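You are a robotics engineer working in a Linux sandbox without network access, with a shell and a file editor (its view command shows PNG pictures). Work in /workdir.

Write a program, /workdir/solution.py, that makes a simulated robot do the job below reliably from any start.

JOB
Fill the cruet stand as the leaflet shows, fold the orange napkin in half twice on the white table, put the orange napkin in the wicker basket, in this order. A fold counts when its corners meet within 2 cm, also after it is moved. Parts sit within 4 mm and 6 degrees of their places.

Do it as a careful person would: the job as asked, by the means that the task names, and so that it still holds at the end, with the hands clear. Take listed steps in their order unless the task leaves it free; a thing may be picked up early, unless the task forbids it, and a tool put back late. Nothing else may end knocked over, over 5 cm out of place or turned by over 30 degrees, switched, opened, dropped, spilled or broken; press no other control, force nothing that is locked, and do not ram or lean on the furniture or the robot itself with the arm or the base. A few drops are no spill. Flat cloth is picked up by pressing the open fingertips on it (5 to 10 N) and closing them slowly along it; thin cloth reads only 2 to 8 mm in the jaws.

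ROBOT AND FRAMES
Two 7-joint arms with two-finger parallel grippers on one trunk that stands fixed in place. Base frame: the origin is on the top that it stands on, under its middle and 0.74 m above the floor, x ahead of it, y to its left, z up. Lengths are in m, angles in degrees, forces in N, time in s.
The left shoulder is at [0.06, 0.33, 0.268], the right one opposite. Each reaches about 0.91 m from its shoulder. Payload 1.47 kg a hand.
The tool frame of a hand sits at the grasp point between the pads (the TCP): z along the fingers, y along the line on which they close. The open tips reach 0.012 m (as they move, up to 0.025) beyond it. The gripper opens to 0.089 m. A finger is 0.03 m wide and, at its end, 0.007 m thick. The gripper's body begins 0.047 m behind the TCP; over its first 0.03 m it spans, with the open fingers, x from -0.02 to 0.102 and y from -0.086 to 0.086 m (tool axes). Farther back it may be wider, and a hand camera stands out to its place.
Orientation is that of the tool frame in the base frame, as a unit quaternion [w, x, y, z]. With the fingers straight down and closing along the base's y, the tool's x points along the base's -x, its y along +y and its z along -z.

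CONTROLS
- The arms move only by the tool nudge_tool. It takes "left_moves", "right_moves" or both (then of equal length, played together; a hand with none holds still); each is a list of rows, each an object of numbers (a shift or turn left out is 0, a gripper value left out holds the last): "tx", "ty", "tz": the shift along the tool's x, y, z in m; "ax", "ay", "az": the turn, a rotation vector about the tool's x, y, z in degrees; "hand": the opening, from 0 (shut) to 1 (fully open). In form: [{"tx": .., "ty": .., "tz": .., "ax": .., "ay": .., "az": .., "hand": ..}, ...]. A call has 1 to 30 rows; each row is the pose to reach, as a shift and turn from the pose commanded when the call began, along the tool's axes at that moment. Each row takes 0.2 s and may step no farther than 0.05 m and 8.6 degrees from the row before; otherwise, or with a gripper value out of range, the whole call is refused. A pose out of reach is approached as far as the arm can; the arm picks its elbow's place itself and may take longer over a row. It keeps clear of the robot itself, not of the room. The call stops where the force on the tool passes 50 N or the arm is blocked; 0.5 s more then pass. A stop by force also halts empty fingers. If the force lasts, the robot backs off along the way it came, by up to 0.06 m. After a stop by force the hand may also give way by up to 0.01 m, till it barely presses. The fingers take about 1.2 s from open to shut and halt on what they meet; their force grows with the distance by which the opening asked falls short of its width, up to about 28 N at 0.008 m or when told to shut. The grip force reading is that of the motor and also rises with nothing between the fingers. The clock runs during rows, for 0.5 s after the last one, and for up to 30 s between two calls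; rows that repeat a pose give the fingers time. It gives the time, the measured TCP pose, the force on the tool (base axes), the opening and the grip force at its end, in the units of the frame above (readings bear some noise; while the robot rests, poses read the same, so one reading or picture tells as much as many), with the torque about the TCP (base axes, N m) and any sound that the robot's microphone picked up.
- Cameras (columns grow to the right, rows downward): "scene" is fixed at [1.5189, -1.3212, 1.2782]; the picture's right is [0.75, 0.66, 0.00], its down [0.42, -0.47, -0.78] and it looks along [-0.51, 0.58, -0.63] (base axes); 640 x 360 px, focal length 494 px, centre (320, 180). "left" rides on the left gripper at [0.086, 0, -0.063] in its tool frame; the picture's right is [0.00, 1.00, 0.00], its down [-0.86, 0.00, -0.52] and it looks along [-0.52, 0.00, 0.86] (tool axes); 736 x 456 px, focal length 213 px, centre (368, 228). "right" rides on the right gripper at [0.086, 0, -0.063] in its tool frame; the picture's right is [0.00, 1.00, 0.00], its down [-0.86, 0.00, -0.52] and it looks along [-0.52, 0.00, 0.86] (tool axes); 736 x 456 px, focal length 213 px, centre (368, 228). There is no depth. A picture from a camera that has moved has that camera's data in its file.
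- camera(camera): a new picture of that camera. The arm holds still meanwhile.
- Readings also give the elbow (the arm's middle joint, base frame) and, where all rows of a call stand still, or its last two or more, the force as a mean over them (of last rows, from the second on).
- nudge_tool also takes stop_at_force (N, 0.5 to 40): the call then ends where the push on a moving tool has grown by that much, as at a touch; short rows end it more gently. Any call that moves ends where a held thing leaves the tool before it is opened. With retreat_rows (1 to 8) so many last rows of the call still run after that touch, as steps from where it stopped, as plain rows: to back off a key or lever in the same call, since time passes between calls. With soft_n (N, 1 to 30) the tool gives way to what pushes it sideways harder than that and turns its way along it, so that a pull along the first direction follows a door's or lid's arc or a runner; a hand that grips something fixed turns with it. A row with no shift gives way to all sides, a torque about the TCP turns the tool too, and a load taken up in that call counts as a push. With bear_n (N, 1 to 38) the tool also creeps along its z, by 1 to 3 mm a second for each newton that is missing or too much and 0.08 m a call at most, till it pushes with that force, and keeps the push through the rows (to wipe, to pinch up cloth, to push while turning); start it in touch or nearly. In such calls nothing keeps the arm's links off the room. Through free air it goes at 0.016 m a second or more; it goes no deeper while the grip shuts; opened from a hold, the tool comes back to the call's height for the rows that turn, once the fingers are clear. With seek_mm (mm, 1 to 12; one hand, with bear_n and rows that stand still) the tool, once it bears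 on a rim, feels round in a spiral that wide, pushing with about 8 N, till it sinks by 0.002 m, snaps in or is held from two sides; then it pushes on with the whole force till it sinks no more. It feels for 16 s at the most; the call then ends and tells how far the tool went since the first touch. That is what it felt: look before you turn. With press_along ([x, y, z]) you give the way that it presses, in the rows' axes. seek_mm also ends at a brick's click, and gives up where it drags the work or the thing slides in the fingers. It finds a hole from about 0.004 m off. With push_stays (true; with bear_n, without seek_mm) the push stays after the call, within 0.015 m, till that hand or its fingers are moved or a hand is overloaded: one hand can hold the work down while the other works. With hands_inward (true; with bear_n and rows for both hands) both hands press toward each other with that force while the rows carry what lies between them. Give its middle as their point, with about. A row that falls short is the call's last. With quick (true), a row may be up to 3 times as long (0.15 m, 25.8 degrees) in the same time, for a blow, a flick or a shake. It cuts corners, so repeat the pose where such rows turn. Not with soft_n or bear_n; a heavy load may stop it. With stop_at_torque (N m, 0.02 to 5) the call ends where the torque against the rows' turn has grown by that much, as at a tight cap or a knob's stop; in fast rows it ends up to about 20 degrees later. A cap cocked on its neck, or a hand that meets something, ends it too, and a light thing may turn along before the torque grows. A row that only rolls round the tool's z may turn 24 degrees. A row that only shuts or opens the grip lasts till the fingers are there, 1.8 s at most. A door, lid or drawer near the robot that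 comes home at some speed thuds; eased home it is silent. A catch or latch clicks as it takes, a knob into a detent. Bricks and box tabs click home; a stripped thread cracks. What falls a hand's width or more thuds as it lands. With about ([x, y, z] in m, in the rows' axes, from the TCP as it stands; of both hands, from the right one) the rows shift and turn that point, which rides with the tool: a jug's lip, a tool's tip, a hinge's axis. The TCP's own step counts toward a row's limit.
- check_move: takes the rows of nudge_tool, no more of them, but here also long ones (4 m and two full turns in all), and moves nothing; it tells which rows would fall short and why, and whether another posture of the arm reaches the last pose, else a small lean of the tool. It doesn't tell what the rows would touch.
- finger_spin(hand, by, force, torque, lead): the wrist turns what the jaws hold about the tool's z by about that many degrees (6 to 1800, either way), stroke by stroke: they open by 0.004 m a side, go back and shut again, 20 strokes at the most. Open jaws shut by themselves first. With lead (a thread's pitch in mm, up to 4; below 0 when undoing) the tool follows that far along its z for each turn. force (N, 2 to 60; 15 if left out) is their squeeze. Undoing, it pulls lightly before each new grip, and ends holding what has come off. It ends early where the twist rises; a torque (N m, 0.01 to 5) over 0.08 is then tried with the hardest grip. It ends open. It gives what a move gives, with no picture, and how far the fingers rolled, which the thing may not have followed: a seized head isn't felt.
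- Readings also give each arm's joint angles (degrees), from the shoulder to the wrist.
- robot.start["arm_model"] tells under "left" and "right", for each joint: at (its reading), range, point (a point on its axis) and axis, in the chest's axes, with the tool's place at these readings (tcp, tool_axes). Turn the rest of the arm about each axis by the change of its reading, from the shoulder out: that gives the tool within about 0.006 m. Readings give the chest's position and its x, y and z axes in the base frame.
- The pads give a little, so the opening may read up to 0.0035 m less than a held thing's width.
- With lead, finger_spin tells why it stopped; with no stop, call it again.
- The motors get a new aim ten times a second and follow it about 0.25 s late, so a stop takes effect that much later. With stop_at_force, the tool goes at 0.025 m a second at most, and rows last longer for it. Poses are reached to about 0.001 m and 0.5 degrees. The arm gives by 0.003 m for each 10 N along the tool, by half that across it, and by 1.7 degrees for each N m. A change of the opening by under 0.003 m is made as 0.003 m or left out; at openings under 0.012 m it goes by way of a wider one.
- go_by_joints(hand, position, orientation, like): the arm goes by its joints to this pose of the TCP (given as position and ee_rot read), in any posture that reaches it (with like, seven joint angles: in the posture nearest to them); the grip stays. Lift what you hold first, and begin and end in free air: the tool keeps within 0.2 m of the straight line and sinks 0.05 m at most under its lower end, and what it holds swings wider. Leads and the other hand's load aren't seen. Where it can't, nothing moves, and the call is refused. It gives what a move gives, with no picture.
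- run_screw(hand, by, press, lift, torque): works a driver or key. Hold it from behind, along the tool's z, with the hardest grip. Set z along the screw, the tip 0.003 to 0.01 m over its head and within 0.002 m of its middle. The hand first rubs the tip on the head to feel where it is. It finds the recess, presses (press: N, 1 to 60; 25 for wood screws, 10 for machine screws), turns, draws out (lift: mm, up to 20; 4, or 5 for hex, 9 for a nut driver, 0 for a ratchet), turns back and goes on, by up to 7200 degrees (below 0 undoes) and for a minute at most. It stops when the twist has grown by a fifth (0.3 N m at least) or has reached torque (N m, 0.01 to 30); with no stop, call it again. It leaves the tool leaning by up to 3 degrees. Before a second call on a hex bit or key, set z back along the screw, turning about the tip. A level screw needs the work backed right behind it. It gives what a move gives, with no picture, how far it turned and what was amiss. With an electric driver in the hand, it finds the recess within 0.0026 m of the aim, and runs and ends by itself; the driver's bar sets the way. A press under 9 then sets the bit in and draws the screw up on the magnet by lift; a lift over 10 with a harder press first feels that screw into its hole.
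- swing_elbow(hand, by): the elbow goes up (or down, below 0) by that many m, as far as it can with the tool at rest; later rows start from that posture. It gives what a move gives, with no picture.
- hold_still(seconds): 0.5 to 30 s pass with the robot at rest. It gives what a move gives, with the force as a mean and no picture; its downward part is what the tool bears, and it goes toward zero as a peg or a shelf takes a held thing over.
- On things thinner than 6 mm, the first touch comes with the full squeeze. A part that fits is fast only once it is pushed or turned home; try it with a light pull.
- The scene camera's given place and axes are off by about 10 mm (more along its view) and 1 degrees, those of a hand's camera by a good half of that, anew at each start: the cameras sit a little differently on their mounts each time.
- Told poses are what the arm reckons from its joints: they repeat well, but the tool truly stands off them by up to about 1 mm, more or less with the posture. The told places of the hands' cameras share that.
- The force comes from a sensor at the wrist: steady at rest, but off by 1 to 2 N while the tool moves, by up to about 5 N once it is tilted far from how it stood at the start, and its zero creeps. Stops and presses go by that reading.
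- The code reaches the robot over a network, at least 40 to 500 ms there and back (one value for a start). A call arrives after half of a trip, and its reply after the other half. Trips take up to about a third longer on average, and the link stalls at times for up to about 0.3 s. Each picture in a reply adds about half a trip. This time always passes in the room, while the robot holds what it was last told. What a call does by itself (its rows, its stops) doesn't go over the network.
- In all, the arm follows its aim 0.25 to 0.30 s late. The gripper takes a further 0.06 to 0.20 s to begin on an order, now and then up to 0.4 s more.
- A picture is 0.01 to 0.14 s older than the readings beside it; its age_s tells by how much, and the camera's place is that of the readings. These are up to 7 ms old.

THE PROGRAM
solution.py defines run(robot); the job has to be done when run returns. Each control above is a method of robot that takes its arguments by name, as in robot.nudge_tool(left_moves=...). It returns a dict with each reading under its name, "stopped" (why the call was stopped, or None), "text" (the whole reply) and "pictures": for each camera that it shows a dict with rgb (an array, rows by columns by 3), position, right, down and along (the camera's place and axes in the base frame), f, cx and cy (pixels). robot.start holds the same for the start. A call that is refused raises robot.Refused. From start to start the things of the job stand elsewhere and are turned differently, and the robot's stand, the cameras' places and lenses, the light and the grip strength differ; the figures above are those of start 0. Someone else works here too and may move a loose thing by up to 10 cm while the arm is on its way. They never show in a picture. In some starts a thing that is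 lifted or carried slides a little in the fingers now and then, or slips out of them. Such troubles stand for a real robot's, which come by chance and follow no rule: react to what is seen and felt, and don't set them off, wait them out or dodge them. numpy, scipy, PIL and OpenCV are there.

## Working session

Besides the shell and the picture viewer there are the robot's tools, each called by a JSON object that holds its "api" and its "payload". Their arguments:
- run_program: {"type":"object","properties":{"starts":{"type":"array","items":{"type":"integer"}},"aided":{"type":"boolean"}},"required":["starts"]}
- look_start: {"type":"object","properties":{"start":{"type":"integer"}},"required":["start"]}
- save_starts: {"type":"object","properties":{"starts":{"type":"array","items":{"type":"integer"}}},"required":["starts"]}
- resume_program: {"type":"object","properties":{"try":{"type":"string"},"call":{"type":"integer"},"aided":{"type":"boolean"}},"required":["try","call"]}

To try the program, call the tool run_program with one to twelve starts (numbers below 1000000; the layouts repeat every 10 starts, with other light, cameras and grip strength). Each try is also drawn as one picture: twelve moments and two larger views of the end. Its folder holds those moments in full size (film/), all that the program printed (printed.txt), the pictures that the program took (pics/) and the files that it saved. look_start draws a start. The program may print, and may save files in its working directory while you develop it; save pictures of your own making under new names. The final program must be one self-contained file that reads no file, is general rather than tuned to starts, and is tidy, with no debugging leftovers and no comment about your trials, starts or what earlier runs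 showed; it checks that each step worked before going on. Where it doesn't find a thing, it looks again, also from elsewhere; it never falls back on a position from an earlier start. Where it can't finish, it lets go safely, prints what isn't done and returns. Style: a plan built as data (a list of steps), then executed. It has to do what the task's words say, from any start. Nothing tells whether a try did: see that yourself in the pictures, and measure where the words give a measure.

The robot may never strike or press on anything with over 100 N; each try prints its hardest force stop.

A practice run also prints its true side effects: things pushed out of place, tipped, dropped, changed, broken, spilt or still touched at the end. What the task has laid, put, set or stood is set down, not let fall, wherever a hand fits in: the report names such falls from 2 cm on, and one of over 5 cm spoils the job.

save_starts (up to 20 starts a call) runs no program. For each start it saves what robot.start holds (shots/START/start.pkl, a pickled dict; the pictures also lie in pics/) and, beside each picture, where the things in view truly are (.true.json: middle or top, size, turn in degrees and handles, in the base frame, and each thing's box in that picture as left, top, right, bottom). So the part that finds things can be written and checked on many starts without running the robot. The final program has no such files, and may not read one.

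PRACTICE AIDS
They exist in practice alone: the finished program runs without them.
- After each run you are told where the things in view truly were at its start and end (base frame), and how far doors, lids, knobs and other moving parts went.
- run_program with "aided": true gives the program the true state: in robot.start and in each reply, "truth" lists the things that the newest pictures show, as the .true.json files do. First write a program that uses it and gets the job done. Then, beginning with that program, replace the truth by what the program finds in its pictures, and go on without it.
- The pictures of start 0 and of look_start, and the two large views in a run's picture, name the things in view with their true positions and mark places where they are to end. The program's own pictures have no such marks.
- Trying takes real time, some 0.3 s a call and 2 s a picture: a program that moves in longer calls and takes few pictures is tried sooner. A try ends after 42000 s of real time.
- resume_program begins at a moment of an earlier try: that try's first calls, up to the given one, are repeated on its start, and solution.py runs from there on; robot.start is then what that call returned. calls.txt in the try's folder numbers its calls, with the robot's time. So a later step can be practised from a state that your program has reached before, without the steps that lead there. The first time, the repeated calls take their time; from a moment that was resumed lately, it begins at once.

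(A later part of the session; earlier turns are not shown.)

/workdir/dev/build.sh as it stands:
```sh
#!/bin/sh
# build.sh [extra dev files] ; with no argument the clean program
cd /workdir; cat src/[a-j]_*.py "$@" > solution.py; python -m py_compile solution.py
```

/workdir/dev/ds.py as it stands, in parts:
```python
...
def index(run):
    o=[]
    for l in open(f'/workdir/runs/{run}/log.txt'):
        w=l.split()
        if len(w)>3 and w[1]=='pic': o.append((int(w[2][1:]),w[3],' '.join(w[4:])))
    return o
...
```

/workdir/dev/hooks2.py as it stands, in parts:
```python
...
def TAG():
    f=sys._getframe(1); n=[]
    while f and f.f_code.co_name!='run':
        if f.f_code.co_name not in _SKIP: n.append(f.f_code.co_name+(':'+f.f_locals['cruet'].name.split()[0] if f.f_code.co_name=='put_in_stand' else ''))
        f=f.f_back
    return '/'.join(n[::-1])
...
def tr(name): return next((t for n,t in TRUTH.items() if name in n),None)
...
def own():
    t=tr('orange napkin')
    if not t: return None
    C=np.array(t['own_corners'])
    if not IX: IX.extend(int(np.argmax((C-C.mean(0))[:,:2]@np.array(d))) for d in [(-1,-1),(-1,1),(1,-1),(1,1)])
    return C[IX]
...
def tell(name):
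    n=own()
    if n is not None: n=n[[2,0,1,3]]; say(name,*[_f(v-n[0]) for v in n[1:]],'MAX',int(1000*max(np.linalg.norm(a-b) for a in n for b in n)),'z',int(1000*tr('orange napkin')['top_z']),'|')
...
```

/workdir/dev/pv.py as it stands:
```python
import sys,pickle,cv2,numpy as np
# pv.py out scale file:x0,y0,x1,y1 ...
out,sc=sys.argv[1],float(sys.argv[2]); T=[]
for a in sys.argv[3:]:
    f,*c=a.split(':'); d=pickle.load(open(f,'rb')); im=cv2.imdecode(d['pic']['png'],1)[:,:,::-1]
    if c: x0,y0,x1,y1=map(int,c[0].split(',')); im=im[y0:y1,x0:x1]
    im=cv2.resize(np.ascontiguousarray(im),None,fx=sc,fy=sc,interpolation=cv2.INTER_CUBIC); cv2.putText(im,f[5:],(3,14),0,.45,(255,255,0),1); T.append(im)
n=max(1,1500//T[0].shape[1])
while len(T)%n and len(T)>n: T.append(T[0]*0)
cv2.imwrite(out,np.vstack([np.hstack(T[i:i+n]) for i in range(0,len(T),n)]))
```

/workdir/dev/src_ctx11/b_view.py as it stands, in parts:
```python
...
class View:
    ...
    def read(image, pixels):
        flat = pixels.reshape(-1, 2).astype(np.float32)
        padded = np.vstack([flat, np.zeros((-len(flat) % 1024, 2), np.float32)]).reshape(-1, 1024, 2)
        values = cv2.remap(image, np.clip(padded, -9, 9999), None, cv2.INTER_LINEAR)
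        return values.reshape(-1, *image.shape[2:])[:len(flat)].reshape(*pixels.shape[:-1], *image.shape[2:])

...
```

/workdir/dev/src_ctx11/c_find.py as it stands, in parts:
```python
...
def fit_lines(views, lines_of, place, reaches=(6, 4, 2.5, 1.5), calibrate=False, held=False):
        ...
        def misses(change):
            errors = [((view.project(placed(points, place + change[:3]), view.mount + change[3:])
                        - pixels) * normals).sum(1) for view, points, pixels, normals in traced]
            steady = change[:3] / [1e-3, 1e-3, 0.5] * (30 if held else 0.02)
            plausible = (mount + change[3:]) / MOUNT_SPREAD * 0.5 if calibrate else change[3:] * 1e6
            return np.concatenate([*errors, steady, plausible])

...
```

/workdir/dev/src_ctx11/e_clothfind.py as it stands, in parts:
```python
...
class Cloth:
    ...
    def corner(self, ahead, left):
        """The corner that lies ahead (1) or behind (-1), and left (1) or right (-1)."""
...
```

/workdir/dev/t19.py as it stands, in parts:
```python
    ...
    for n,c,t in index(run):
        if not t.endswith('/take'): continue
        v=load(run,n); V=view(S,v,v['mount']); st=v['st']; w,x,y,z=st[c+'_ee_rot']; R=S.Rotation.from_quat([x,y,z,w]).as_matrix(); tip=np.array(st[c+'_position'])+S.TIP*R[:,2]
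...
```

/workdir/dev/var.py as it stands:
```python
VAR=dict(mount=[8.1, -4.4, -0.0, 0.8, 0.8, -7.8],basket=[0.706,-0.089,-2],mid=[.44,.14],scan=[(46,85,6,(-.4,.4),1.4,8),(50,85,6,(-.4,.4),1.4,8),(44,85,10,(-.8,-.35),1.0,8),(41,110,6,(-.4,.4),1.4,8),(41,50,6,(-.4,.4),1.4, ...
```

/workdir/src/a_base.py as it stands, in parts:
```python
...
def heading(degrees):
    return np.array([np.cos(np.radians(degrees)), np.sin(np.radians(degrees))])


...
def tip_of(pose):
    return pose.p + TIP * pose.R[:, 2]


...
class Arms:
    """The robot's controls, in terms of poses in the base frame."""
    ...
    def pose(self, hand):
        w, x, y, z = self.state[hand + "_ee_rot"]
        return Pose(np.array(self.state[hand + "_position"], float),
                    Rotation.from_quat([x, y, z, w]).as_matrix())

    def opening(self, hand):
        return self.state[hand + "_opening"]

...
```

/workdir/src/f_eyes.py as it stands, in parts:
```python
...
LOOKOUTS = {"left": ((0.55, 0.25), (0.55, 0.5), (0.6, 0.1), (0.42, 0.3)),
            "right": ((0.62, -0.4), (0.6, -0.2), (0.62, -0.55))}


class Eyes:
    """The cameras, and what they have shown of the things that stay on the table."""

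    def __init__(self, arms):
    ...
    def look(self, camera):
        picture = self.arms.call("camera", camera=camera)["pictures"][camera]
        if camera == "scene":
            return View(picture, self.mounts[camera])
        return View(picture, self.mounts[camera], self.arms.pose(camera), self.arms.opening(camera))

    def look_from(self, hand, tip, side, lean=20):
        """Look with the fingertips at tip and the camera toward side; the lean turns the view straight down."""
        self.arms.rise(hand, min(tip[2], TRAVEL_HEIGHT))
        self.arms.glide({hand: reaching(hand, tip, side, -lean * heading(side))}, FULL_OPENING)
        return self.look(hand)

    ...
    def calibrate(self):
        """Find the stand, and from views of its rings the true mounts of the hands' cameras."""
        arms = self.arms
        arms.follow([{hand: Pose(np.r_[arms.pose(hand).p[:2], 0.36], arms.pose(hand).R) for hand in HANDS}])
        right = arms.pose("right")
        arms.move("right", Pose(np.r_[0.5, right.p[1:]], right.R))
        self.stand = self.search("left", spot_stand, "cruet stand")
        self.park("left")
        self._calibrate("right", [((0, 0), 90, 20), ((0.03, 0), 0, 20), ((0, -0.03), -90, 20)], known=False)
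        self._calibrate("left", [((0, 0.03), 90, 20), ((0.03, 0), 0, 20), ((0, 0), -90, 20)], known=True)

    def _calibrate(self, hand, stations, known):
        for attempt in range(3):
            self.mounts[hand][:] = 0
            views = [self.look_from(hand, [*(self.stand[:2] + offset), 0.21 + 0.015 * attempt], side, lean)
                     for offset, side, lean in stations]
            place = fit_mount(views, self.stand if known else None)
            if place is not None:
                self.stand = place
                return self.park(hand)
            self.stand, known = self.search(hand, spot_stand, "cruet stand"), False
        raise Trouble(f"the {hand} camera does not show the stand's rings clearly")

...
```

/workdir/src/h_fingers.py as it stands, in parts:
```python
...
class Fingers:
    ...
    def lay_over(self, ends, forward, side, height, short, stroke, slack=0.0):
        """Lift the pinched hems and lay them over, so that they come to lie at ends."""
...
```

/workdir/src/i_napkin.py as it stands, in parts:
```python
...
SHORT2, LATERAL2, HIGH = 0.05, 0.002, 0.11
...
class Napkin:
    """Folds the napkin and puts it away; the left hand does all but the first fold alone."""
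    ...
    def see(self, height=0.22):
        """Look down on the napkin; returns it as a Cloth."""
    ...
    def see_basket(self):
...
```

```bash
cd /workdir && for s in 2 5; do grep -n " pic " runs/043_start$s/log.txt | grep fold_ | awk '{print $1,$3,$5}' | tr '\n' ';'; echo; grep "## see" runs/043_start$s/log.txt | cut -c1-330; done
```

```text
24:23 v007 fold_once/see_basket/search;25:24 v008 fold_once/see_basket/search;27:26 v009 fold_once/see_basket/look_down;28:27 v010 fold_once/see/search;30:29 v011 fold_once/see/look_down;32:31 v012 fold_once/see/look_down;44:41 v013 fold_once/bring/see/look_down;46:43 v014 fold_once/bring/see/look_down;48:45 v015 fold_once/bring/see/look_down;53:49 v016 fold_once/take/_hem_close_up;54:50 v017 fold_once/take/_hem_close_up;75:69 v018 fold_once/see/look_down;87:79 v019 fold_again/bring/see/look_down;91:82 v020 fold_again/take/_hem_close_up;102:92 v021 fold_again/take/_pinch;108:97 v022 fold_again/see/look_down;112:100 v023 fold_again/take/_hem_close_up;120:107 v024 fold_again/take/_pinch;126:112 v025 fold_again/see/look_down;137:122 v026 fold_again/bring/see/look_down;141:125 v027 fold_again/take/_hem_close_up;149:132 v028 fold_again/take/_pinch;155:137 v029 fold_again/see/look_down;159:140 v030 fold_again/take/_hem_close_up;168:148 v031 fold_again/take/_pinch;174:153 v032 fold_again/see/look_down;178:156 v033 fold_again/take/_hem_close_up;186:163 v034 fold_again/take/_pinch;192:168 v035 fold_again/see/look_down;
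## see [0.62  0.246] 2.9 [0.354 0.347] ['(1,0)', '(0,-3)', '(1,3)', '(-3,0)'] edge 0.4750000000000003 own [[0.463, 0.064, 0.001], [0.442, 0.407, 0.001], [0.805, 0.078, 0.001], [0.784, 0.421, 0.001]]
## see [0.404 0.129] -24.4 [0.352 0.345] ['(0,-1)', '(-2,-3)', '(2,2)', '(-3,1)'] edge 0.4750000000000003 own [[0.181, 0.041, 0.001], [0.323, 0.354, 0.001], [0.491, -0.104, 0.001], [0.628, 0.21, 0.001]]
## see [0.487 0.089] -21.5 [0.177 0.358] ['(-152,61)', '(-149,78)', '(3,1)', '(0,2)'] edge 0.4750000000000003 own [[0.492, -0.1, 0.01], [0.625, 0.208, 0.002], [0.492, -0.108, 0.001], [0.622, 0.21, 0.001]]
## see [0.44 0.15] -0.4 [0.176 0.356] ['(-163,1)', '(-167,18)', '(1,3)', '(1,0)'] edge 0.4750000000000003 own [[0.514, -0.023, 0.01], [0.527, 0.311, 0.002], [0.517, -0.031, 0.001], [0.523, 0.311, 0.001]]
## see [0.44  0.139] 1.0 [0.175 0.358] ['(-150,0)', '(-167,15)', '(5,2)', '(1,1)'] edge 0.4750000000000003 own [[0.512, -0.037, 0.004], [0.524, 0.302, 0.002], [0.513, -0.041, 0.001], [0.521, 0.302, 0.001]]
## see [0.44  0.136] 1.4 [0.174 0.358] ['(-146,6)', '(-167,14)', '(3,3)', '(-1,1)'] edge 0.4750000000000003 own [[0.512, -0.041, 0.004], [0.523, 0.299, 0.002], [0.515, -0.044, 0.001], [0.519, 0.299, 0.001]]
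## see [0.44 0.15] 0.5 [0.175 0.356] ['(-147,8)', '(-167,16)', '(3,3)', '(-2,1)'] edge 0.4750000000000003 own [[0.509, -0.028, 0.004], [0.527, 0.31, 0.002], [0.512, -0.031, 0.001], [0.523, 0.311, 0.001]]
## see [0.441 0.15 ] 0.5 [0.175 0.357] ['(-146,9)', '(-167,16)', '(3,2)', '(2,1)'] edge 0.4750000000000003 own [[0.509, -0.029, 0.003], [0.527, 0.311, 0.002], [0.513, -0.031, 0.001], [0.523, 0.312, 0.001]]
## see [0.441 0.148] 0.7 [0.175 0.358] ['(-146,9)', '(-168,16)', '(3,2)', '(-2,1)'] edge 0.4750000000000003 own [[0.506, -0.03, 0.002], [0.526, 0.31, 0.002], [0.512, -0.033, 0.001], [0.522, 0.31, 0.001]]
## see [0.442 0.143] 1.2 [0.175 0.355] ['(-148,9)', '(-166,13)', '(5,0)', '(-2,1)'] edge 0.4750000000000003 own [[0.509, -0.036, 0.001], [0.526, 0.304, 0.002], [0.51, -0.034, 0.001], [0.521, 0.306, 0.001]]
23:22 v007 fold_once/see_basket/search;24:23 v008 fold_once/see_basket/search;26:25 v009 fold_once/see_basket/look_down;27:26 v010 fold_once/see/search;29:28 v011 fold_once/see/look_down;31:30 v012 fold_once/see/look_down;44:41 v013 fold_once/bring/see/look_down;50:46 v014 fold_once/take/_hem_close_up;51:47 v015 fold_once/take/_hem_close_up;72:66 v016 fold_once/see/look_down;84:76 v017 fold_again/bring/see/look_down;88:79 v018 fold_again/take/_hem_close_up;97:87 v019 fold_again/take/_pinch;103:92 v020 fold_again/see/look_down;107:95 v021 fold_again/take/_hem_close_up;116:103 v022 fold_again/take/_pinch;122:108 v023 fold_again/see/look_down;126:111 v024 fold_again/take/_hem_close_up;135:119 v025 fold_again/take/_pinch;141:124 v026 fold_again/see/look_down;152:134 v027 fold_again/bring/see/look_down;156:137 v028 fold_again/take/_hem_close_up;164:144 v029 fold_again/take/_pinch;170:149 v030 fold_again/see/look_down;174:152 v031 fold_again/take/_hem_close_up;187:164 v032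 fold_again/take/_pinch;193:169 v033 fold_again/see/look_down;
## see [0.666 0.39 ] -2.1 [0.351 0.347] ['(3,-1)', '(-2,-3)', '(1,6)', '(-2,4)'] edge 0.6250000000000004 own [[0.492, 0.223, 0.001], [0.505, 0.567, 0.001], [0.834, 0.204, 0.001], [0.846, 0.547, 0.001]]
## see [0.4   0.283] -28.9 [0.351 0.346] ['(3,-1)', '(-3,-2)', '(4,5)', '(-1,4)'] edge 0.6250000000000004 own [[0.169, 0.212, 0.001], [0.338, 0.512, 0.001], [0.466, 0.042, 0.001], [0.629, 0.343, 0.001]]
## see [0.478 0.234] -26.5 [0.176 0.357] ['(-146,74)', '(-148,90)', '(7,2)', '(0,3)'] edge 0.6250000000000004 own [[0.468, 0.046, 0.009], [0.626, 0.343, 0.003], [0.463, 0.036, 0.001], [0.625, 0.339, 0.001]]
## see [0.44 0.3 ] -0.7 [0.176 0.354] ['(-164,1)', '(-171,15)', '(3,5)', '(-2,2)'] edge 0.6250000000000004 own [[0.514, 0.129, 0.009], [0.525, 0.463, 0.003], [0.515, 0.117, 0.001], [0.526, 0.459, 0.001]]
## see [0.441 0.291] 0.6 [0.174 0.357] ['(-146,10)', '(-173,13)', '(4,-4)', '(-3,3)'] edge 0.6250000000000004 own [[0.514, 0.117, 0.004], [0.525, 0.455, 0.003], [0.505, 0.108, 0.001], [0.525, 0.451, 0.001]]
## see [0.442 0.289] 1.3 [0.174 0.356] ['(-144,12)', '(-173,12)', '(5,-2)', '(-2,3)'] edge 0.6250000000000004 own [[0.515, 0.115, 0.006], [0.524, 0.454, 0.003], [0.507, 0.106, 0.001], [0.525, 0.45, 0.001]]
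## see [0.441 0.288] 1.2 [0.174 0.356] ['(-145,10)', '(-173,11)', '(5,-4)', '(-2,2)'] edge 0.6250000000000004 own [[0.515, 0.115, 0.005], [0.523, 0.454, 0.003], [0.507, 0.106, 0.001], [0.524, 0.45, 0.001]]
## see [0.439 0.3  ] 0.0 [0.174 0.356] ['(-149,12)', '(-172,15)', '(5,-4)', '(-3,3)'] edge 0.6250000000000004 own [[0.51, 0.126, 0.007], [0.525, 0.463, 0.003], [0.504, 0.118, 0.001], [0.526, 0.459, 0.001]]
## see [0.439 0.301] 0.5 [0.173 0.356] ['(-145,16)', '(-172,14)', '(4,-3)', '(-3,3)'] edge 0.6250000000000004 own [[0.511, 0.126, 0.006], [0.524, 0.464, 0.003], [0.503, 0.117, 0.001], [0.525, 0.461, 0.001]]
## see [0.44  0.298] 0.8 [0.173 0.356] ['(-140,15)', '(-172,14)', '(6,-2)', '(-2,4)'] edge 0.6250000000000004 own [[0.508, 0.122, 0.004], [0.524, 0.461, 0.003], [0.498, 0.114, 0.001], [0.525, 0.457, 0.001]]
```

```bash
cd /workdir && sed -i "s#t.endswith('/take')#t.endswith('/_pinch')#" dev/t19.py && python dev/t19.py 043; python dev/pv.py /tmp/a.png 1.3 runs/043_start2/v020.pkl:180,90,560,330 runs/043_start2/v021.pkl:180,90,560,330 runs/043_start2/v023.pkl:180,90,560,330 runs/043_start2/v024.pkl:180,90,560,330 runs/043_start5/v018.pkl:180,90,560,330 runs/043_start5/v019.pkl:180,90,560,330 runs/043_start5/v021.pkl:180,90,560,330 runs/043_start5/v022.pkl:180,90,560,330 runs/043_start0/v020.pkl:180,90,560,330
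```

```text
numpy/_core/fromnumeric.py:3860: RuntimeWarning: Mean of empty slice.
  return _methods._mean(a, axis=axis, dtype=dtype,
numpy/_core/_methods.py:144: RuntimeWarning: invalid value encountered in scalar divide
  ret = ret.dtype.type(ret / rcount)
Traceback (most recent call last):
  File "/workdir/dev/t19.py", line 13, in <module>
    out.append('%s %.1f(%d,%.0f)>%s'%(t[5:7],1000*(st[c+'_opening']/2-(np.median(q[m,0]) if 'basket' not in t else q[m,0].min())),m.sum(),1000*np.ptp(q[m,0]),O[i].strip() if i<len(O) else '')); i+=1
                                                                                                                                               ~~~~~~^^^^^^^^
ValueError: zero-size array to reduction operation maximum which has no identity
```

View /tmp/a.png

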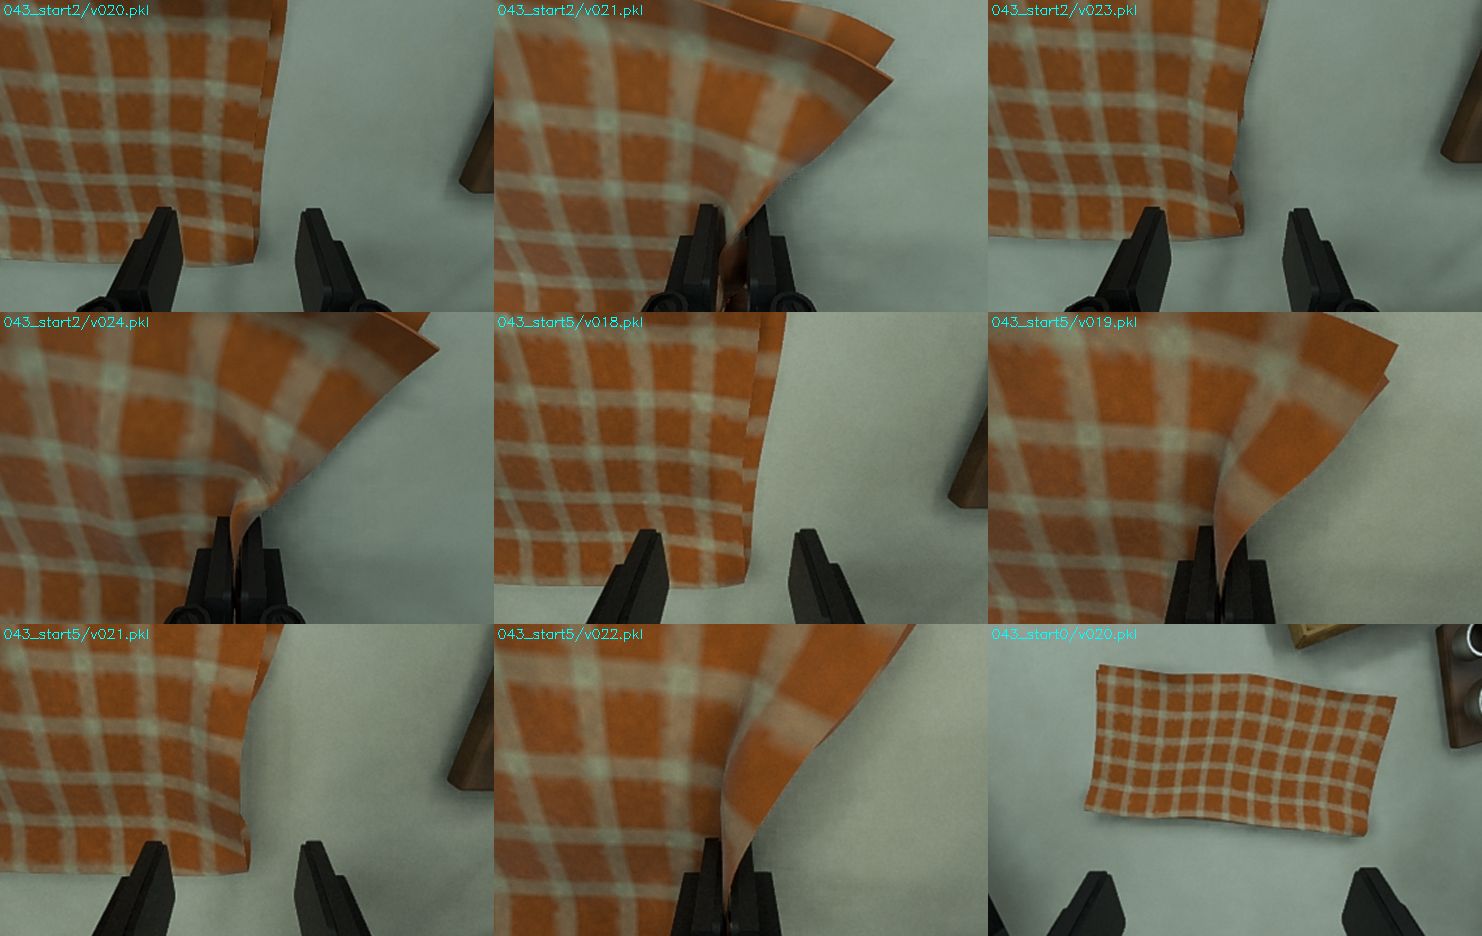

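```bash
cd /workdir && cat dev/e31.py dev/v.sh; sed -n 84,88p runs/043_start5/calls.txt | cut -c1-200; grep -E "^(85|86|87|88) " runs/043_start5/log.txt | cut -c1-200;  grep -E "^(10[5-8]) " runs/043_start2/log.txt | cut -c1-200; grep "## mounts\|## table" runs/043_start[25]/log.txt | cut -c1-330 | head -12
```

```text
def setup(robot,run_dir):
    arms=Arms(robot); eyes=Eyes(arms); eyes.mounts['left'][:]=np.array(VAR['mount'])/1000; eyes.basket=np.array(VAR['basket']); eyes.table_edge=VAR['basket'][1]+.6; eyes.stand=np.array([.47,VAR['basket'][1]-.13,0])
    N=Napkin(arms,eyes); N.middle=np.array(VAR['mid']); return arms,eyes,N
def run(robot):
    arms,eyes,N=setup(robot,0); F=N.fingers; h='left'
    for d,at,bear,bal,t,out in VAR['scan']:
        cloth=N.see(0.17); C=np.array(tr('orange napkin')['own_corners']); C=C[np.argsort(C[:,1])[:2]]; top=int(C[1,2]>C[0,2] or C[1,2]==C[0,2] and C[1,1]>C[0,1])
        start,end=cloth.corner(1,-1),cloth.corner(1,1); fw=unit(end-start); side=bearing(fw)-90; hem=start+at/1000*unit(cloth.corner(-1,-1)-start)
        P=Pinch(d/1000,out/1000,t/1000,bear,bal,1.0,(0,1)); N.take(P,cloth,{h:hem},fw,side); o=arms.opening(h)
        now=arms.pose(h); arms.release([{h:shifted(now,UP*0.035)},{h:shifted(now,np.r_[fw*.015,0.075])}],step=0.01); eyes.look(h)
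        D=np.array(tr('orange napkin')['own_corners']); D=D[np.argsort(D[:,1])[:2]]
        print((d,at,bear,bal,t),'in',_f(C[top]-C[1-top]),'o %.1f %.1f'%(1000*o,1000*arms.opening(h)),'z',(D[:,2]*1000).round(),'gap',int(1000*np.linalg.norm(D[0]-D[1])))
        arms.release([{h:shifted(now,UP*0.035)},{h:now}],step=0.01); F.spread([h],-fw,0.03); F.stroke([h],-fw*0.025)
#!/bin/sh
# v.sh experiment 'dict(...)'
cd /workdir; echo "VAR=$2" > dev/var.py; dev/build.sh dev/hooks2.py dev/var.py dev/$1.py
84 175.8 s nudge_tool
85 178.9 s nudge_tool
86 180.8 s nudge_tool
87 180.9 s camera
88 183.2 s nudge_tool
85 178.9 fold_again/take/_pinch/pinch  {'bear_n': 6} L12 [0.4302, 0.1651, 0.0259] F[-0.2, -1.4, 5.4] M[0.02, 0.01, 0.0] o0.0029 g6.4 J[13.3, 11.8, 11.0, 141.4, -11.7, 28.4, 33.5]  
86 180.8 fold_again/take/_pinch/pinch   L6 [0.4295, 0.1666, 0.0288] F[0.2, 0.2, 0.2] M[-0.04, 0.03, -0.01] o0.0029 g7.2 J[13.2, 11.2, 11.1, 141.5, -11.4, 29.1, 33.2]  
87 pic v019 left fold_again/take/_pinch
88 183.2 fold_again/take/_spread/spread   L7 [0.429, 0.1517, 0.03] F[-0.1, 0.4, 0.2] M[-0.06, -0.02, -0.01] o0.0304 g0.0 J[14.5, 11.9, 11.7, 140.2, -11.6, 29.9, 35.3]  
105 216.3 fold_again/take/_pinch/pinch  {'bear_n': 6} L12 [0.4099, 0.0132, 0.026] F[-1.1, -0.9, 7.3] M[0.04, 0.04, 0.01] o0.0036 g7.7 J[25.3, 22.0, 17.3, 126.4, -15.1, 34.9, 52.9]  
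106 218.3 fold_again/take/_pinch/pinch   L6 [0.4085, 0.0152, 0.0283] F[0.0, 0.0, 0.2] M[-0.02, 0.0, 0.0] o0.0029 g4.4 J[25.1, 21.5, 17.4, 126.7, -14.8, 35.4, 52.7]  
107 pic v024 left fold_again/take/_pinch
108 220.9 fold_again/take/_spread/spread   L7 [0.4083, -0.0001, 0.0289] F[-0.2, -0.3, 0.0] M[0.03, -0.02, 0.01] o0.03 g0.2 J[26.6, 23.0, 17.5, 124.2, -15.1, 36.5, 54.1]  
runs/043_start2/log.txt:## mounts {'scene': [0.0, 0.0, 0.0, 0.0, 0.0, 0.0], 'left': [0.8, 3.8, 3.1, -5.5, 4.0, -16.7], 'right': [3.3, -5.5, 1.7, -8.8, 8.0, 2.4]} [ 0.48523963 -0.24982421  1.07050319] (0,-1)
runs/043_start2/log.txt:## table {'left': np.float64(0.0005738454880981936), 'right': np.float64(-0.0001734816327328138)}
runs/043_start2/log.txt:## table {'left': np.float64(0.000310124166947815), 'right': np.float64(-0.0001734816327328138)}
runs/043_start2/log.txt:## table {'left': np.float64(0.0006353782240537431), 'right': np.float64(-0.0001734816327328138)}
runs/043_start2/log.txt:## table {'left': np.float64(0.0005115655133983882), 'right': np.float64(-0.0001734816327328138)}
runs/043_start2/log.txt:## table {'left': np.float64(0.0003115655133983894), 'right': np.float64(-0.0001734816327328138)}
runs/043_start2/log.txt:## table {'left': np.float64(0.0007119258934726868), 'right': np.float64(-0.0001734816327328138)}
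runs/043_start5/log.txt:## mounts {'scene': [0.0, 0.0, 0.0, 0.0, 0.0, 0.0], 'left': [2.8, 3.7, 10.8, 6.2, 13.2, -17.8], 'right': [2.1, 1.5, -3.9, 3.1, 1.7, -15.1]} [ 0.48501636 -0.09572686  1.14763102] (0,-1)
runs/043_start5/log.txt:## table {'left': np.float64(0.0001725258923397781), 'right': np.float64(-0.00040791435428220665)}
runs/043_start5/log.txt:## table {'left': np.float64(0.00040576561085591673), 'right': np.float64(-0.00040791435428220665)}
runs/043_start5/log.txt:## table {'left': np.float64(0.00011945100076823218), 'right': np.float64(-0.00040791435428220665)}
runs/043_start5/log.txt:## table {'left': np.float64(0.0004123735651575289), 'right': np.float64(-0.00040791435428220665)}
```

```bash
cd /workdir && cat > dev/e33.py <<'E'

def run(robot):
    arms=Arms(robot); eyes=Eyes(arms); eyes.mounts['left'][:]=np.array(VAR['mount'])/1000; eyes.basket=np.array(VAR['basket']); eyes.table_edge=VAR['edge']; eyes.stand=np.array(VAR['stand'])
    N=Napkin(arms,eyes); F=N.fingers; h='left'; eyes.look(h); IX.extend(VAR['ix'])
    print(own().tolist(),arms.opening(h))
    tip=tip_of(arms.pose(h))[:2]; fw=heading(90-1.5); 
    _fol=Arms.follow
    def fol(s,w,**k):
        r=_fol(s,w,**k)
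        if 'lay_over' in TAG() and 'stroke' not in TAG(): eyes.look(h); print(round(s.opening(h)*1000,1),(own()[[0,2]]*1000).round().tolist())
        return r
    Arms.follow=fol
    F.lay_over({h:np.array([tip[0]+.011,VAR['end']])},fw,-1.5,0.0075,SHORT2,0.025)
    N.middle=np.array([.44,VAR['end']-.085]); N.see(.17); tell('F2'); print(*OUT)
E
dev/v.sh e33 "dict(mount=[2.8,3.7,10.8,6.2,13.2,-17.8],basket=[.706,-.007,8],edge=.625,stand=[.485,-.095,0],end=.464,ix=[3,2,0,1])"
```

```text
(no output)
```

{"api": "resume_program", "payload": {"try": "043_start5", "call": 86, "aided": true}}

```text
start 5: the program ran to its end; ended at 200 s after 15 calls; force stops 0; side effects: none; picture: runs/044_start5/film.png
truly, at the start (base frame, m): cruet stand middle [0.485, -0.095, 0.082], turned 90.0 degrees; table oil bottle middle [0.651, -0.292, 0.068], turned 80.0 degrees; green sauce bottle middle [0.739, -0.307, 0.068], turned 80.0 degrees; table vinegar bottle middle [0.562, -0.276, 0.068], turned 80.0 degrees; table salt shaker middle [0.603, -0.36, 0.037], turned 80.0 degrees; table pepper shaker middle [0.741, -0.384, 0.037], turned 80.0 degrees; table paprika shaker middle [0.534, -0.348, 0.037], turned 80.0 degrees; toothpick holder middle [0.672, -0.372, 0.037], turned 80.0 degrees; orange napkin middle [0.665, 0.389, 0.0], its own corners [[0.834, 0.204, 0.001], [0.846, 0.547, 0.001], [0.505, 0.567, 0.001], [0.492, 0.223, 0.001]], 100% lying open; white table top [0.39, 0.025, 0.0], turned 90.0 degrees; wicker basket inside top [0.706, -0.007, 0.004], turned 98.0 degrees; cruet leaflet middle [0.249, -0.325, 0.133], turned 100.0 degrees
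truly, at the end (base frame, m): cruet stand middle [0.485, -0.095, 0.082], turned 90.0 degrees; table oil bottle middle [0.651, -0.292, 0.068], turned 80.0 degrees; green sauce bottle middle [0.739, -0.307, 0.068], turned 80.0 degrees; table vinegar bottle middle [0.562, -0.276, 0.068], turned 80.0 degrees; table salt shaker middle [0.603, -0.36, 0.037], turned 80.0 degrees; table pepper shaker middle [0.741, -0.384, 0.037], turned 80.0 degrees; table paprika shaker middle [0.534, -0.348, 0.037], turned 80.0 degrees; toothpick holder middle [0.672, -0.372, 0.037], turned 80.0 degrees; orange napkin middle [0.44, 0.372, 0.006], its own corners [[0.52, 0.45, 0.003], [0.527, 0.443, 0.001], [0.526, 0.446, 0.003], [0.442, 0.422, 0.002]], 26% lying open; white table top [0.39, 0.025, 0.0], turned 90.0 degrees; wicker basket inside top [0.706, -0.007, 0.004], turned 98.0 degrees; cruet leaflet middle [0.249, -0.325, 0.133], turned 100.0 degrees; brown cruet tray middle [0.645, -0.324, 0.006], turned 80.0 degrees; burger press plunger middle [0.49, 0.77, 0.302], slid to -0.0 (shut 0.0, open 0.085)
truly, parts that move: burger press plunger slides from 0 (shut) to 85 (open) mm: -0 at the start, -0 to -0 on the way, -0 at the end; salad spinner basket turns from 0 (shut) to 360 (open) degrees: -0 at the start, -0 to -0 on the way, -0 at the end; salad spinner lid turns from 0 (shut) to 105 (open) degrees: -0 at the start, -0 to -0 on the way, -0 at the end; salad spinner crank turns from 0 (shut) to 360 (open) degrees: -0 at the start, -0 to -0 on the way, -0 at the end
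[[0.504, 0.129, 0.023], [0.525, 0.46, 0.003], [0.495, 0.122, 0.007], [0.525, 0.457, 0.001]] 0.0029
2.9 [[509.0, 136.0, 60.0], [497.0, 124.0, 47.0]]
2.9 [[515.0, 209.0, 168.0], [495.0, 182.0, 151.0]]
2.9 [[443.0, 402.0, 23.0], [513.0, 342.0, 54.0]]
2.9 [[442.0, 422.0, 2.0], [517.0, 383.0, 12.0]]
30.0 [[442.0, 422.0, 2.0], [520.0, 450.0, 3.0]]
F2 (-78,-28) (6,-4) (7,-7) MAX 87 z 32 |
```

```bash
cd /workdir; python - <<'E'
p='src/f_eyes.py'; s=open(p).read()
old=s[s.index('        self._calibrate("right", [('):s.index('    def _calibrate(')]
new='''        self._calibrate("right", known=False)
        self._calibrate("left", known=True)

'''
s=s.replace(old,new)
s=s.replace('''    def _calibrate(self, hand, stations, known):
        for attempt in range(3):
            self.mounts[hand][:] = 0
            views = [self.look_from(hand, [*(self.stand[:2] + offset), 0.21 + 0.015 * attempt], side, lean)
                     for offset, side, lean in stations]
''','''    def _calibrate(self, hand, known):
        for attempt in range(3):
            self.mounts[hand][:] = 0
            views = [self.look_from(hand, [*(self.stand[:2] + offset), 0.21 + 0.015 * attempt], side)
                     for offset, side in STATIONS[hand]]
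''')
s=s.replace('''(0.62, -0.55))}
''','''(0.62, -0.55))}
# From where the stand is looked at to calibrate a camera: offsets from its middle, and the camera's side.
# The turns show how the camera is shifted and tipped; the views from far apart show how it is rolled.
STATIONS = {"left": (((0, 0.03), 90), ((0.03, -0.04), 0), ((0, 0), -90), ((0.03, 0.17), 0)),
            "right": (((0, 0), 90), ((0.03, 0.06), 0), ((0, -0.03), -90), ((0.03, -0.16), 0))}
''')
open(p,'w').write(s)
p='src/c_find.py'; s=open(p).read()
s=s.replace("steady = change[:3] / [1e-3, 1e-3, 0.5] * (30 if held else 0.02)","steady = change[:3] / [1e-3, 1e-3, 0.5] * ([30, 30, 3] if held else 0.02)")
open(p,'w').write(s)
E
cat > dev/e34.py <<'E'

def run(robot):
    arms=Arms(robot); eyes=Eyes(arms); eyes.calibrate(); print(eyes.stand.round(4))
    N=Napkin(arms,eyes); N.see_basket(); c=N.see(.28); c=N.see(.26); C=np.array(tr('orange napkin')['own_corners'])
    P=np.array([c.corner(a,b) for a in (-1,1) for b in (-1,1)]); C=C[[np.argmin(np.linalg.norm(C[:,:2]-p,axis=1)) for p in P],:2]
    p,q=P-P.mean(0),C-C.mean(0); z=(p[:,0]+1j*p[:,1])@(q[:,0]-1j*q[:,1])/(q**2).sum(); print('scale %.3f rot %.2f off %s'%(abs(z),np.degrees(np.angle(z)),((P-C).mean(0)*1000).round(1)))
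E
dev/build.sh dev/hooks2.py && python dev/mock30.py 2 3 8 | cut -c1-300; dev/build.sh dev/hooks2.py dev/e34.py
```

```text
2 199 51 376 8s OK o 4.0 4.0  o 4.0  o 4.0 {'slides': [[0.41, 0.18, -25.0], [0.44, 0.145, 0.0], [0.709, 0.175, 38.0]], 'put_in_basket/spread/nudge_tool l-basket': 5, 'put_in_basket/spread/nudge_tool l-stand': 9, 'put_in_basket/look_down/rise/nudge_tool l-basket': 10}
3 199 51 382 8s OK o 4.0 4.0  o 4.0  o 4.0 {'calibrate/nudge_tool J7left': -172, 'calibrate/park/glide/nudge_tool J7left': -166, 'slides': [[0.395, 0.405, -15.0], [0.44, 0.445, -0.0], [0.695, 0.418, 43.0]], 'fold_once/lay/lay_over/stroke/nudge_tool r-basket': 11, 'fold_once/_clear_right_hand/rise/nu
8 210 53 390 8s OK peppe setdown o 4.0 4.0  o 4.0  o 4.0 {'slides': [[0.4, 0.18, -30.0], [0.44, 0.145, 0.0], [0.646, 0.178, 50.0]], 'put_in_basket/spread/nudge_tool l-basket': 5, 'put_in_basket/look_down/rise/nudge_tool l-basket': 11}
```

{"api": "run_program", "payload": {"starts": [2,5,6,8,13], "aided": true}}

```text
start 2: the program ran to its end; ended at 87 s after 38 calls; force stops 0; side effects: none; picture: runs/045_start2/film.png
truly, at the start (base frame, m): cruet stand middle [0.485, -0.249, 0.082], turned 91.0 degrees; table oil bottle middle [0.639, -0.441, 0.068], turned 93.0 degrees; green sauce bottle middle [0.729, -0.436, 0.068], turned 93.0 degrees; table vinegar bottle middle [0.549, -0.446, 0.068], turned 93.0 degrees; table salt shaker middle [0.608, -0.518, 0.037], turned 93.0 degrees; table pepper shaker middle [0.748, -0.51, 0.037], turned 93.0 degrees; table paprika shaker middle [0.538, -0.521, 0.037], turned 93.0 degrees; toothpick holder middle [0.678, -0.514, 0.037], turned 93.0 degrees; orange napkin middle [0.619, 0.246, 0.0], its own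 corners [[0.805, 0.078, 0.001], [0.784, 0.421, 0.001], [0.442, 0.407, 0.001], [0.463, 0.064, 0.001]], 100% lying open; white table top [0.39, -0.125, 0.0], turned 90.0 degrees; wicker basket inside top [0.699, -0.117, 0.004], turned 88.0 degrees; cruet leaflet middle [0.239, -0.46, 0.133], turned 93.0 degrees; wicker basket middle [0.699, -0.117, 0.019], turned 88.0 degrees
truly, at the end (base frame, m): cruet stand middle [0.485, -0.249, 0.082], turned 91.0 degrees; table oil bottle middle [0.639, -0.441, 0.068], turned 93.0 degrees; green sauce bottle middle [0.729, -0.436, 0.068], turned 93.0 degrees; table vinegar bottle middle [0.549, -0.446, 0.068], turned 93.0 degrees; table salt shaker middle [0.608, -0.518, 0.037], turned 93.0 degrees; table pepper shaker middle [0.748, -0.51, 0.037], turned 93.0 degrees; table paprika shaker middle [0.538, -0.521, 0.037], turned 93.0 degrees; toothpick holder middle [0.678, -0.514, 0.037], turned 93.0 degrees; orange napkin middle [0.619, 0.246, 0.0], its own corners [[0.805, 0.078, 0.001], [0.784, 0.421, 0.001], [0.442, 0.407, 0.001], [0.463, 0.064, 0.001]], 100% lying open; white table top [0.39, -0.125, 0.0], turned 90.0 degrees; wicker basket inside top [0.699, -0.117, 0.004], turned 88.0 degrees; brown cruet tray middle [0.641, -0.474, 0.006], turned 93.0 degrees; cruet leaflet middle [0.239, -0.46, 0.133], turned 93.0 degrees; burger press plunger middle [0.49, 0.62, 0.302], slid to -0.0 (shut 0.0, open 0.085)
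truly, parts that move: burger press plunger slides from 0 (shut) to 85 (open) mm: -0 at the start, -0 to -0 on the way, -0 at the end
[ 0.4853 -0.2498  0.4189]
scale 0.993 rot -0.15 off [-0.1  0.5]

start 5: the program ran to its end; ended at 79 s after 37 calls; force stops 0; side effects: none; picture: runs/045_start5/film.png
truly, at the start (base frame, m): cruet stand middle [0.485, -0.095, 0.082], turned 90.0 degrees; table oil bottle middle [0.651, -0.292, 0.068], turned 80.0 degrees; green sauce bottle middle [0.739, -0.307, 0.068], turned 80.0 degrees; table vinegar bottle middle [0.562, -0.276, 0.068], turned 80.0 degrees; table salt shaker middle [0.603, -0.36, 0.037], turned 80.0 degrees; table pepper shaker middle [0.741, -0.384, 0.037], turned 80.0 degrees; table paprika shaker middle [0.534, -0.348, 0.037], turned 80.0 degrees; toothpick holder middle [0.672, -0.372, 0.037], turned 80.0 degrees; orange napkin middle [0.665, 0.389, 0.0], its own corners [[0.834, 0.204, 0.001], [0.846, 0.547, 0.001], [0.505, 0.567, 0.001], [0.492, 0.223, 0.001]], 100% lying open; white table top [0.39, 0.025, 0.0], turned 90.0 degrees; wicker basket inside top [0.706, -0.007, 0.004], turned 98.0 degrees; cruet leaflet middle [0.249, -0.325, 0.133], turned 100.0 degrees
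truly, at the end (base frame, m): cruet stand middle [0.485, -0.095, 0.082], turned 90.0 degrees; table oil bottle middle [0.651, -0.292, 0.068], turned 80.0 degrees; green sauce bottle middle [0.739, -0.307, 0.068], turned 80.0 degrees; table vinegar bottle middle [0.562, -0.276, 0.068], turned 80.0 degrees; table salt shaker middle [0.603, -0.36, 0.037], turned 80.0 degrees; table pepper shaker middle [0.741, -0.384, 0.037], turned 80.0 degrees; table paprika shaker middle [0.534, -0.348, 0.037], turned 80.0 degrees; toothpick holder middle [0.672, -0.372, 0.037], turned 80.0 degrees; orange napkin middle [0.665, 0.389, 0.0], its own corners [[0.834, 0.204, 0.001], [0.846, 0.547, 0.001], [0.505, 0.567, 0.001], [0.492, 0.223, 0.001]], 100% lying open; white table top [0.39, 0.025, 0.0], turned 90.0 degrees; wicker basket inside top [0.706, -0.007, 0.004], turned 98.0 degrees; cruet leaflet middle [0.249, -0.325, 0.133], turned 100.0 degrees; brown cruet tray middle [0.645, -0.324, 0.006], turned 80.0 degrees
truly, parts that move: burger press plunger slides from 0 (shut) to 85 (open) mm: -0 at the start, -0 to -0 on the way, -0 at the end
[ 0.485  -0.0957 -0.0959]
scale 0.992 rot -0.16 off [-0.7 -0.3]

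start 6: the program ran to its end; ended at 83 s after 36 calls; force stops 0; side effects: none; picture: runs/045_start6/film.png
truly, at the start (base frame, m): cruet stand middle [0.485, -0.145, 0.082], turned 90.0 degrees; table oil bottle middle [0.662, -0.338, 0.068], turned 80.0 degrees; green sauce bottle middle [0.75, -0.353, 0.068], turned 80.0 degrees; table vinegar bottle middle [0.573, -0.323, 0.068], turned 80.0 degrees; table salt shaker middle [0.615, -0.406, 0.037], turned 80.0 degrees; table pepper shaker middle [0.753, -0.429, 0.037], turned 80.0 degrees; table paprika shaker middle [0.546, -0.395, 0.037], turned 80.0 degrees; toothpick holder middle [0.684, -0.418, 0.037], turned 80.0 degrees; orange napkin middle [0.582, 0.348, 0.0], its own corners [[0.793, 0.213, 0.001], [0.716, 0.548, 0.001], [0.381, 0.478, 0.001], [0.458, 0.143, 0.001]], 100% lying open; white table top [0.39, -0.025, 0.0], turned 90.0 degrees; wicker basket inside top [0.693, -0.042, 0.004], turned 92.0 degrees; cruet leaflet middle [0.254, -0.394, 0.133], turned 90.0 degrees
truly, at the end (base frame, m): cruet stand middle [0.485, -0.145, 0.082], turned 90.0 degrees; table oil bottle middle [0.662, -0.338, 0.068], turned 80.0 degrees; green sauce bottle middle [0.75, -0.353, 0.068], turned 80.0 degrees; table vinegar bottle middle [0.573, -0.323, 0.068], turned 80.0 degrees; table salt shaker middle [0.615, -0.406, 0.037], turned 80.0 degrees; table pepper shaker middle [0.753, -0.429, 0.037], turned 80.0 degrees; table paprika shaker middle [0.546, -0.395, 0.037], turned 80.0 degrees; toothpick holder middle [0.684, -0.418, 0.037], turned 80.0 degrees; orange napkin middle [0.582, 0.348, 0.0], its own corners [[0.793, 0.213, 0.001], [0.716, 0.548, 0.001], [0.381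, 0.478, 0.001], [0.458, 0.143, 0.001]], 100% lying open; white table top [0.39, -0.025, 0.0], turned 90.0 degrees; wicker basket inside top [0.693, -0.042, 0.004], turned 92.0 degrees; cruet leaflet middle [0.254, -0.394, 0.133], turned 90.0 degrees; brown cruet tray middle [0.656, -0.371, 0.006], turned 80.0 degrees; burger press plunger middle [0.49, 0.72, 0.302], slid to -0.0 (shut 0.0, open 0.085)
truly, parts that move: burger press plunger slides from 0 (shut) to 85 (open) mm: -0 at the start, -0 to -0 on the way, -0 at the end
[ 0.4855 -0.1455 -0.1204]
scale 0.994 rot -0.21 off [-0.2 -0.3]

start 8: the program ran to its end; ended at 89 s after 37 calls; force stops 0; side effects: none; picture: runs/045_start8/film.png
truly, at the start (base frame, m): cruet stand middle [0.472, -0.242, 0.082], turned 89.0 degrees; table oil bottle middle [0.676, -0.435, 0.068], turned 96.0 degrees; green sauce bottle middle [0.765, -0.425, 0.068], turned 96.0 degrees; table vinegar bottle middle [0.586, -0.445, 0.068], turned 96.0 degrees; table salt shaker middle [0.649, -0.514, 0.037], turned 96.0 degrees; table pepper shaker middle [0.788, -0.498, 0.037], turned 96.0 degrees; table paprika shaker middle [0.58, -0.521, 0.037], turned 96.0 degrees; toothpick holder middle [0.719, -0.506, 0.037], turned 96.0 degrees; orange napkin middle [0.638, 0.286, 0.0], its own corners [[0.808, 0.102, 0.001], [0.818, 0.445, 0.001], [0.477, 0.463, 0.001], [0.466, 0.119, 0.001]], 100% lying open; white table top [0.39, -0.125, 0.0], turned 90.0 degrees; wicker basket inside top [0.697, -0.11, 0.004], turned 100.0 degrees; cruet leaflet middle [0.269, -0.472, 0.133], turned 95.0 degrees; wicker basket middle [0.697, -0.11, 0.019], turned 100.0 degrees
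truly, at the end (base frame, m): cruet stand middle [0.472, -0.242, 0.082], turned 89.0 degrees; table oil bottle middle [0.676, -0.435, 0.068], turned 96.0 degrees; green sauce bottle middle [0.765, -0.425, 0.068], turned 96.0 degrees; table vinegar bottle middle [0.586, -0.445, 0.068], turned 96.0 degrees; table salt shaker middle [0.649, -0.514, 0.037], turned 96.0 degrees; table pepper shaker middle [0.788, -0.498, 0.037], turned 96.0 degrees; table paprika shaker middle [0.58, -0.521, 0.037], turned 96.0 degrees; toothpick holder middle [0.719, -0.506, 0.037], turned 96.0 degrees; orange napkin middle [0.638, 0.286, 0.0], its own corners [[0.808, 0.102, 0.001], [0.818, 0.445, 0.001], [0.477, 0.463, 0.001], [0.466, 0.119, 0.001]], 100% lying open; white table top [0.39, -0.125, 0.0], turned 90.0 degrees; wicker basket inside top [0.697, -0.11, 0.004], turned 100.0 degrees; cruet leaflet middle [0.269, -0.472, 0.133], turned 95.0 degrees; burger press plunger middle [0.49, 0.62, 0.302], slid to -0.0 (shut 0.0, open 0.085); brown cruet tray middle [0.679, -0.468, 0.006], turned 96.0 degrees
truly, parts that move: burger press plunger slides from 0 (shut) to 85 (open) mm: -0 at the start, -0 to -0 on the way, -0 at the end
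[ 0.4711 -0.2422 -1.4444]
scale 0.991 rot -0.21 off [-0.4  0.7]

start 13: the program ran to its end; ended at 71 s after 32 calls; force stops 0; side effects: none; picture: runs/045_start13/film.png
truly, at the start (base frame, m): cruet stand middle [0.466, 0.052, 0.082], turned 91.0 degrees; table oil bottle middle [0.665, -0.168, 0.068], turned 87.0 degrees; green sauce bottle middle [0.755, -0.174, 0.068], turned 87.0 degrees; table vinegar bottle middle [0.575, -0.163, 0.068], turned 87.0 degrees; table salt shaker middle [0.626, -0.241, 0.037], turned 87.0 degrees; table pepper shaker middle [0.766, -0.249, 0.037], turned 87.0 degrees; table paprika shaker middle [0.556, -0.237, 0.037], turned 87.0 degrees; toothpick holder middle [0.696, -0.245, 0.037], turned 87.0 degrees; orange napkin middle [0.645, 0.561, 0.0], its own corners [[0.838, 0.402, 0.001], [0.802, 0.743, 0.001], [0.461, 0.714, 0.001], [0.497, 0.372, 0.001]], 100% lying open; white table top [0.39, 0.175, 0.0], turned 90.0 degrees; wicker basket inside top [0.71, 0.126, 0.004], turned 93.0 degrees; cruet leaflet middle [0.258, -0.163, 0.133], turned 97.0 degrees
truly, at the end (base frame, m): cruet stand middle [0.466, 0.052, 0.082], turned 91.0 degrees; table oil bottle middle [0.665, -0.168, 0.068], turned 87.0 degrees; green sauce bottle middle [0.755, -0.174, 0.068], turned 87.0 degrees; table vinegar bottle middle [0.575, -0.163, 0.068], turned 87.0 degrees; table salt shaker middle [0.626, -0.241, 0.037], turned 87.0 degrees; table pepper shaker middle [0.766, -0.249, 0.037], turned 87.0 degrees; table paprika shaker middle [0.556, -0.237, 0.037], turned 87.0 degrees; toothpick holder middle [0.696, -0.245, 0.037], turned 87.0 degrees; orange napkin middle [0.645, 0.561, 0.0], its own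 corners [[0.838, 0.402, 0.001], [0.802, 0.743, 0.001], [0.461, 0.714, 0.001], [0.497, 0.372, 0.001]], 100% lying open; white table top [0.39, 0.175, 0.0], turned 90.0 degrees; wicker basket inside top [0.71, 0.126, 0.004], turned 93.0 degrees; cruet leaflet middle [0.258, -0.163, 0.133], turned 97.0 degrees; brown cruet tray middle [0.663, -0.201, 0.006], turned 87.0 degrees; burger press plunger middle [0.49, 0.92, 0.302], slid to -0.0 (shut 0.0, open 0.085)
truly, parts that move: burger press plunger slides from 0 (shut) to 85 (open) mm: -0 at the start, -0 to -0 on the way, -0 at the end
[0.4663 0.0517 0.4132]
scale 0.993 rot -0.34 off [0.1 1.2]
```

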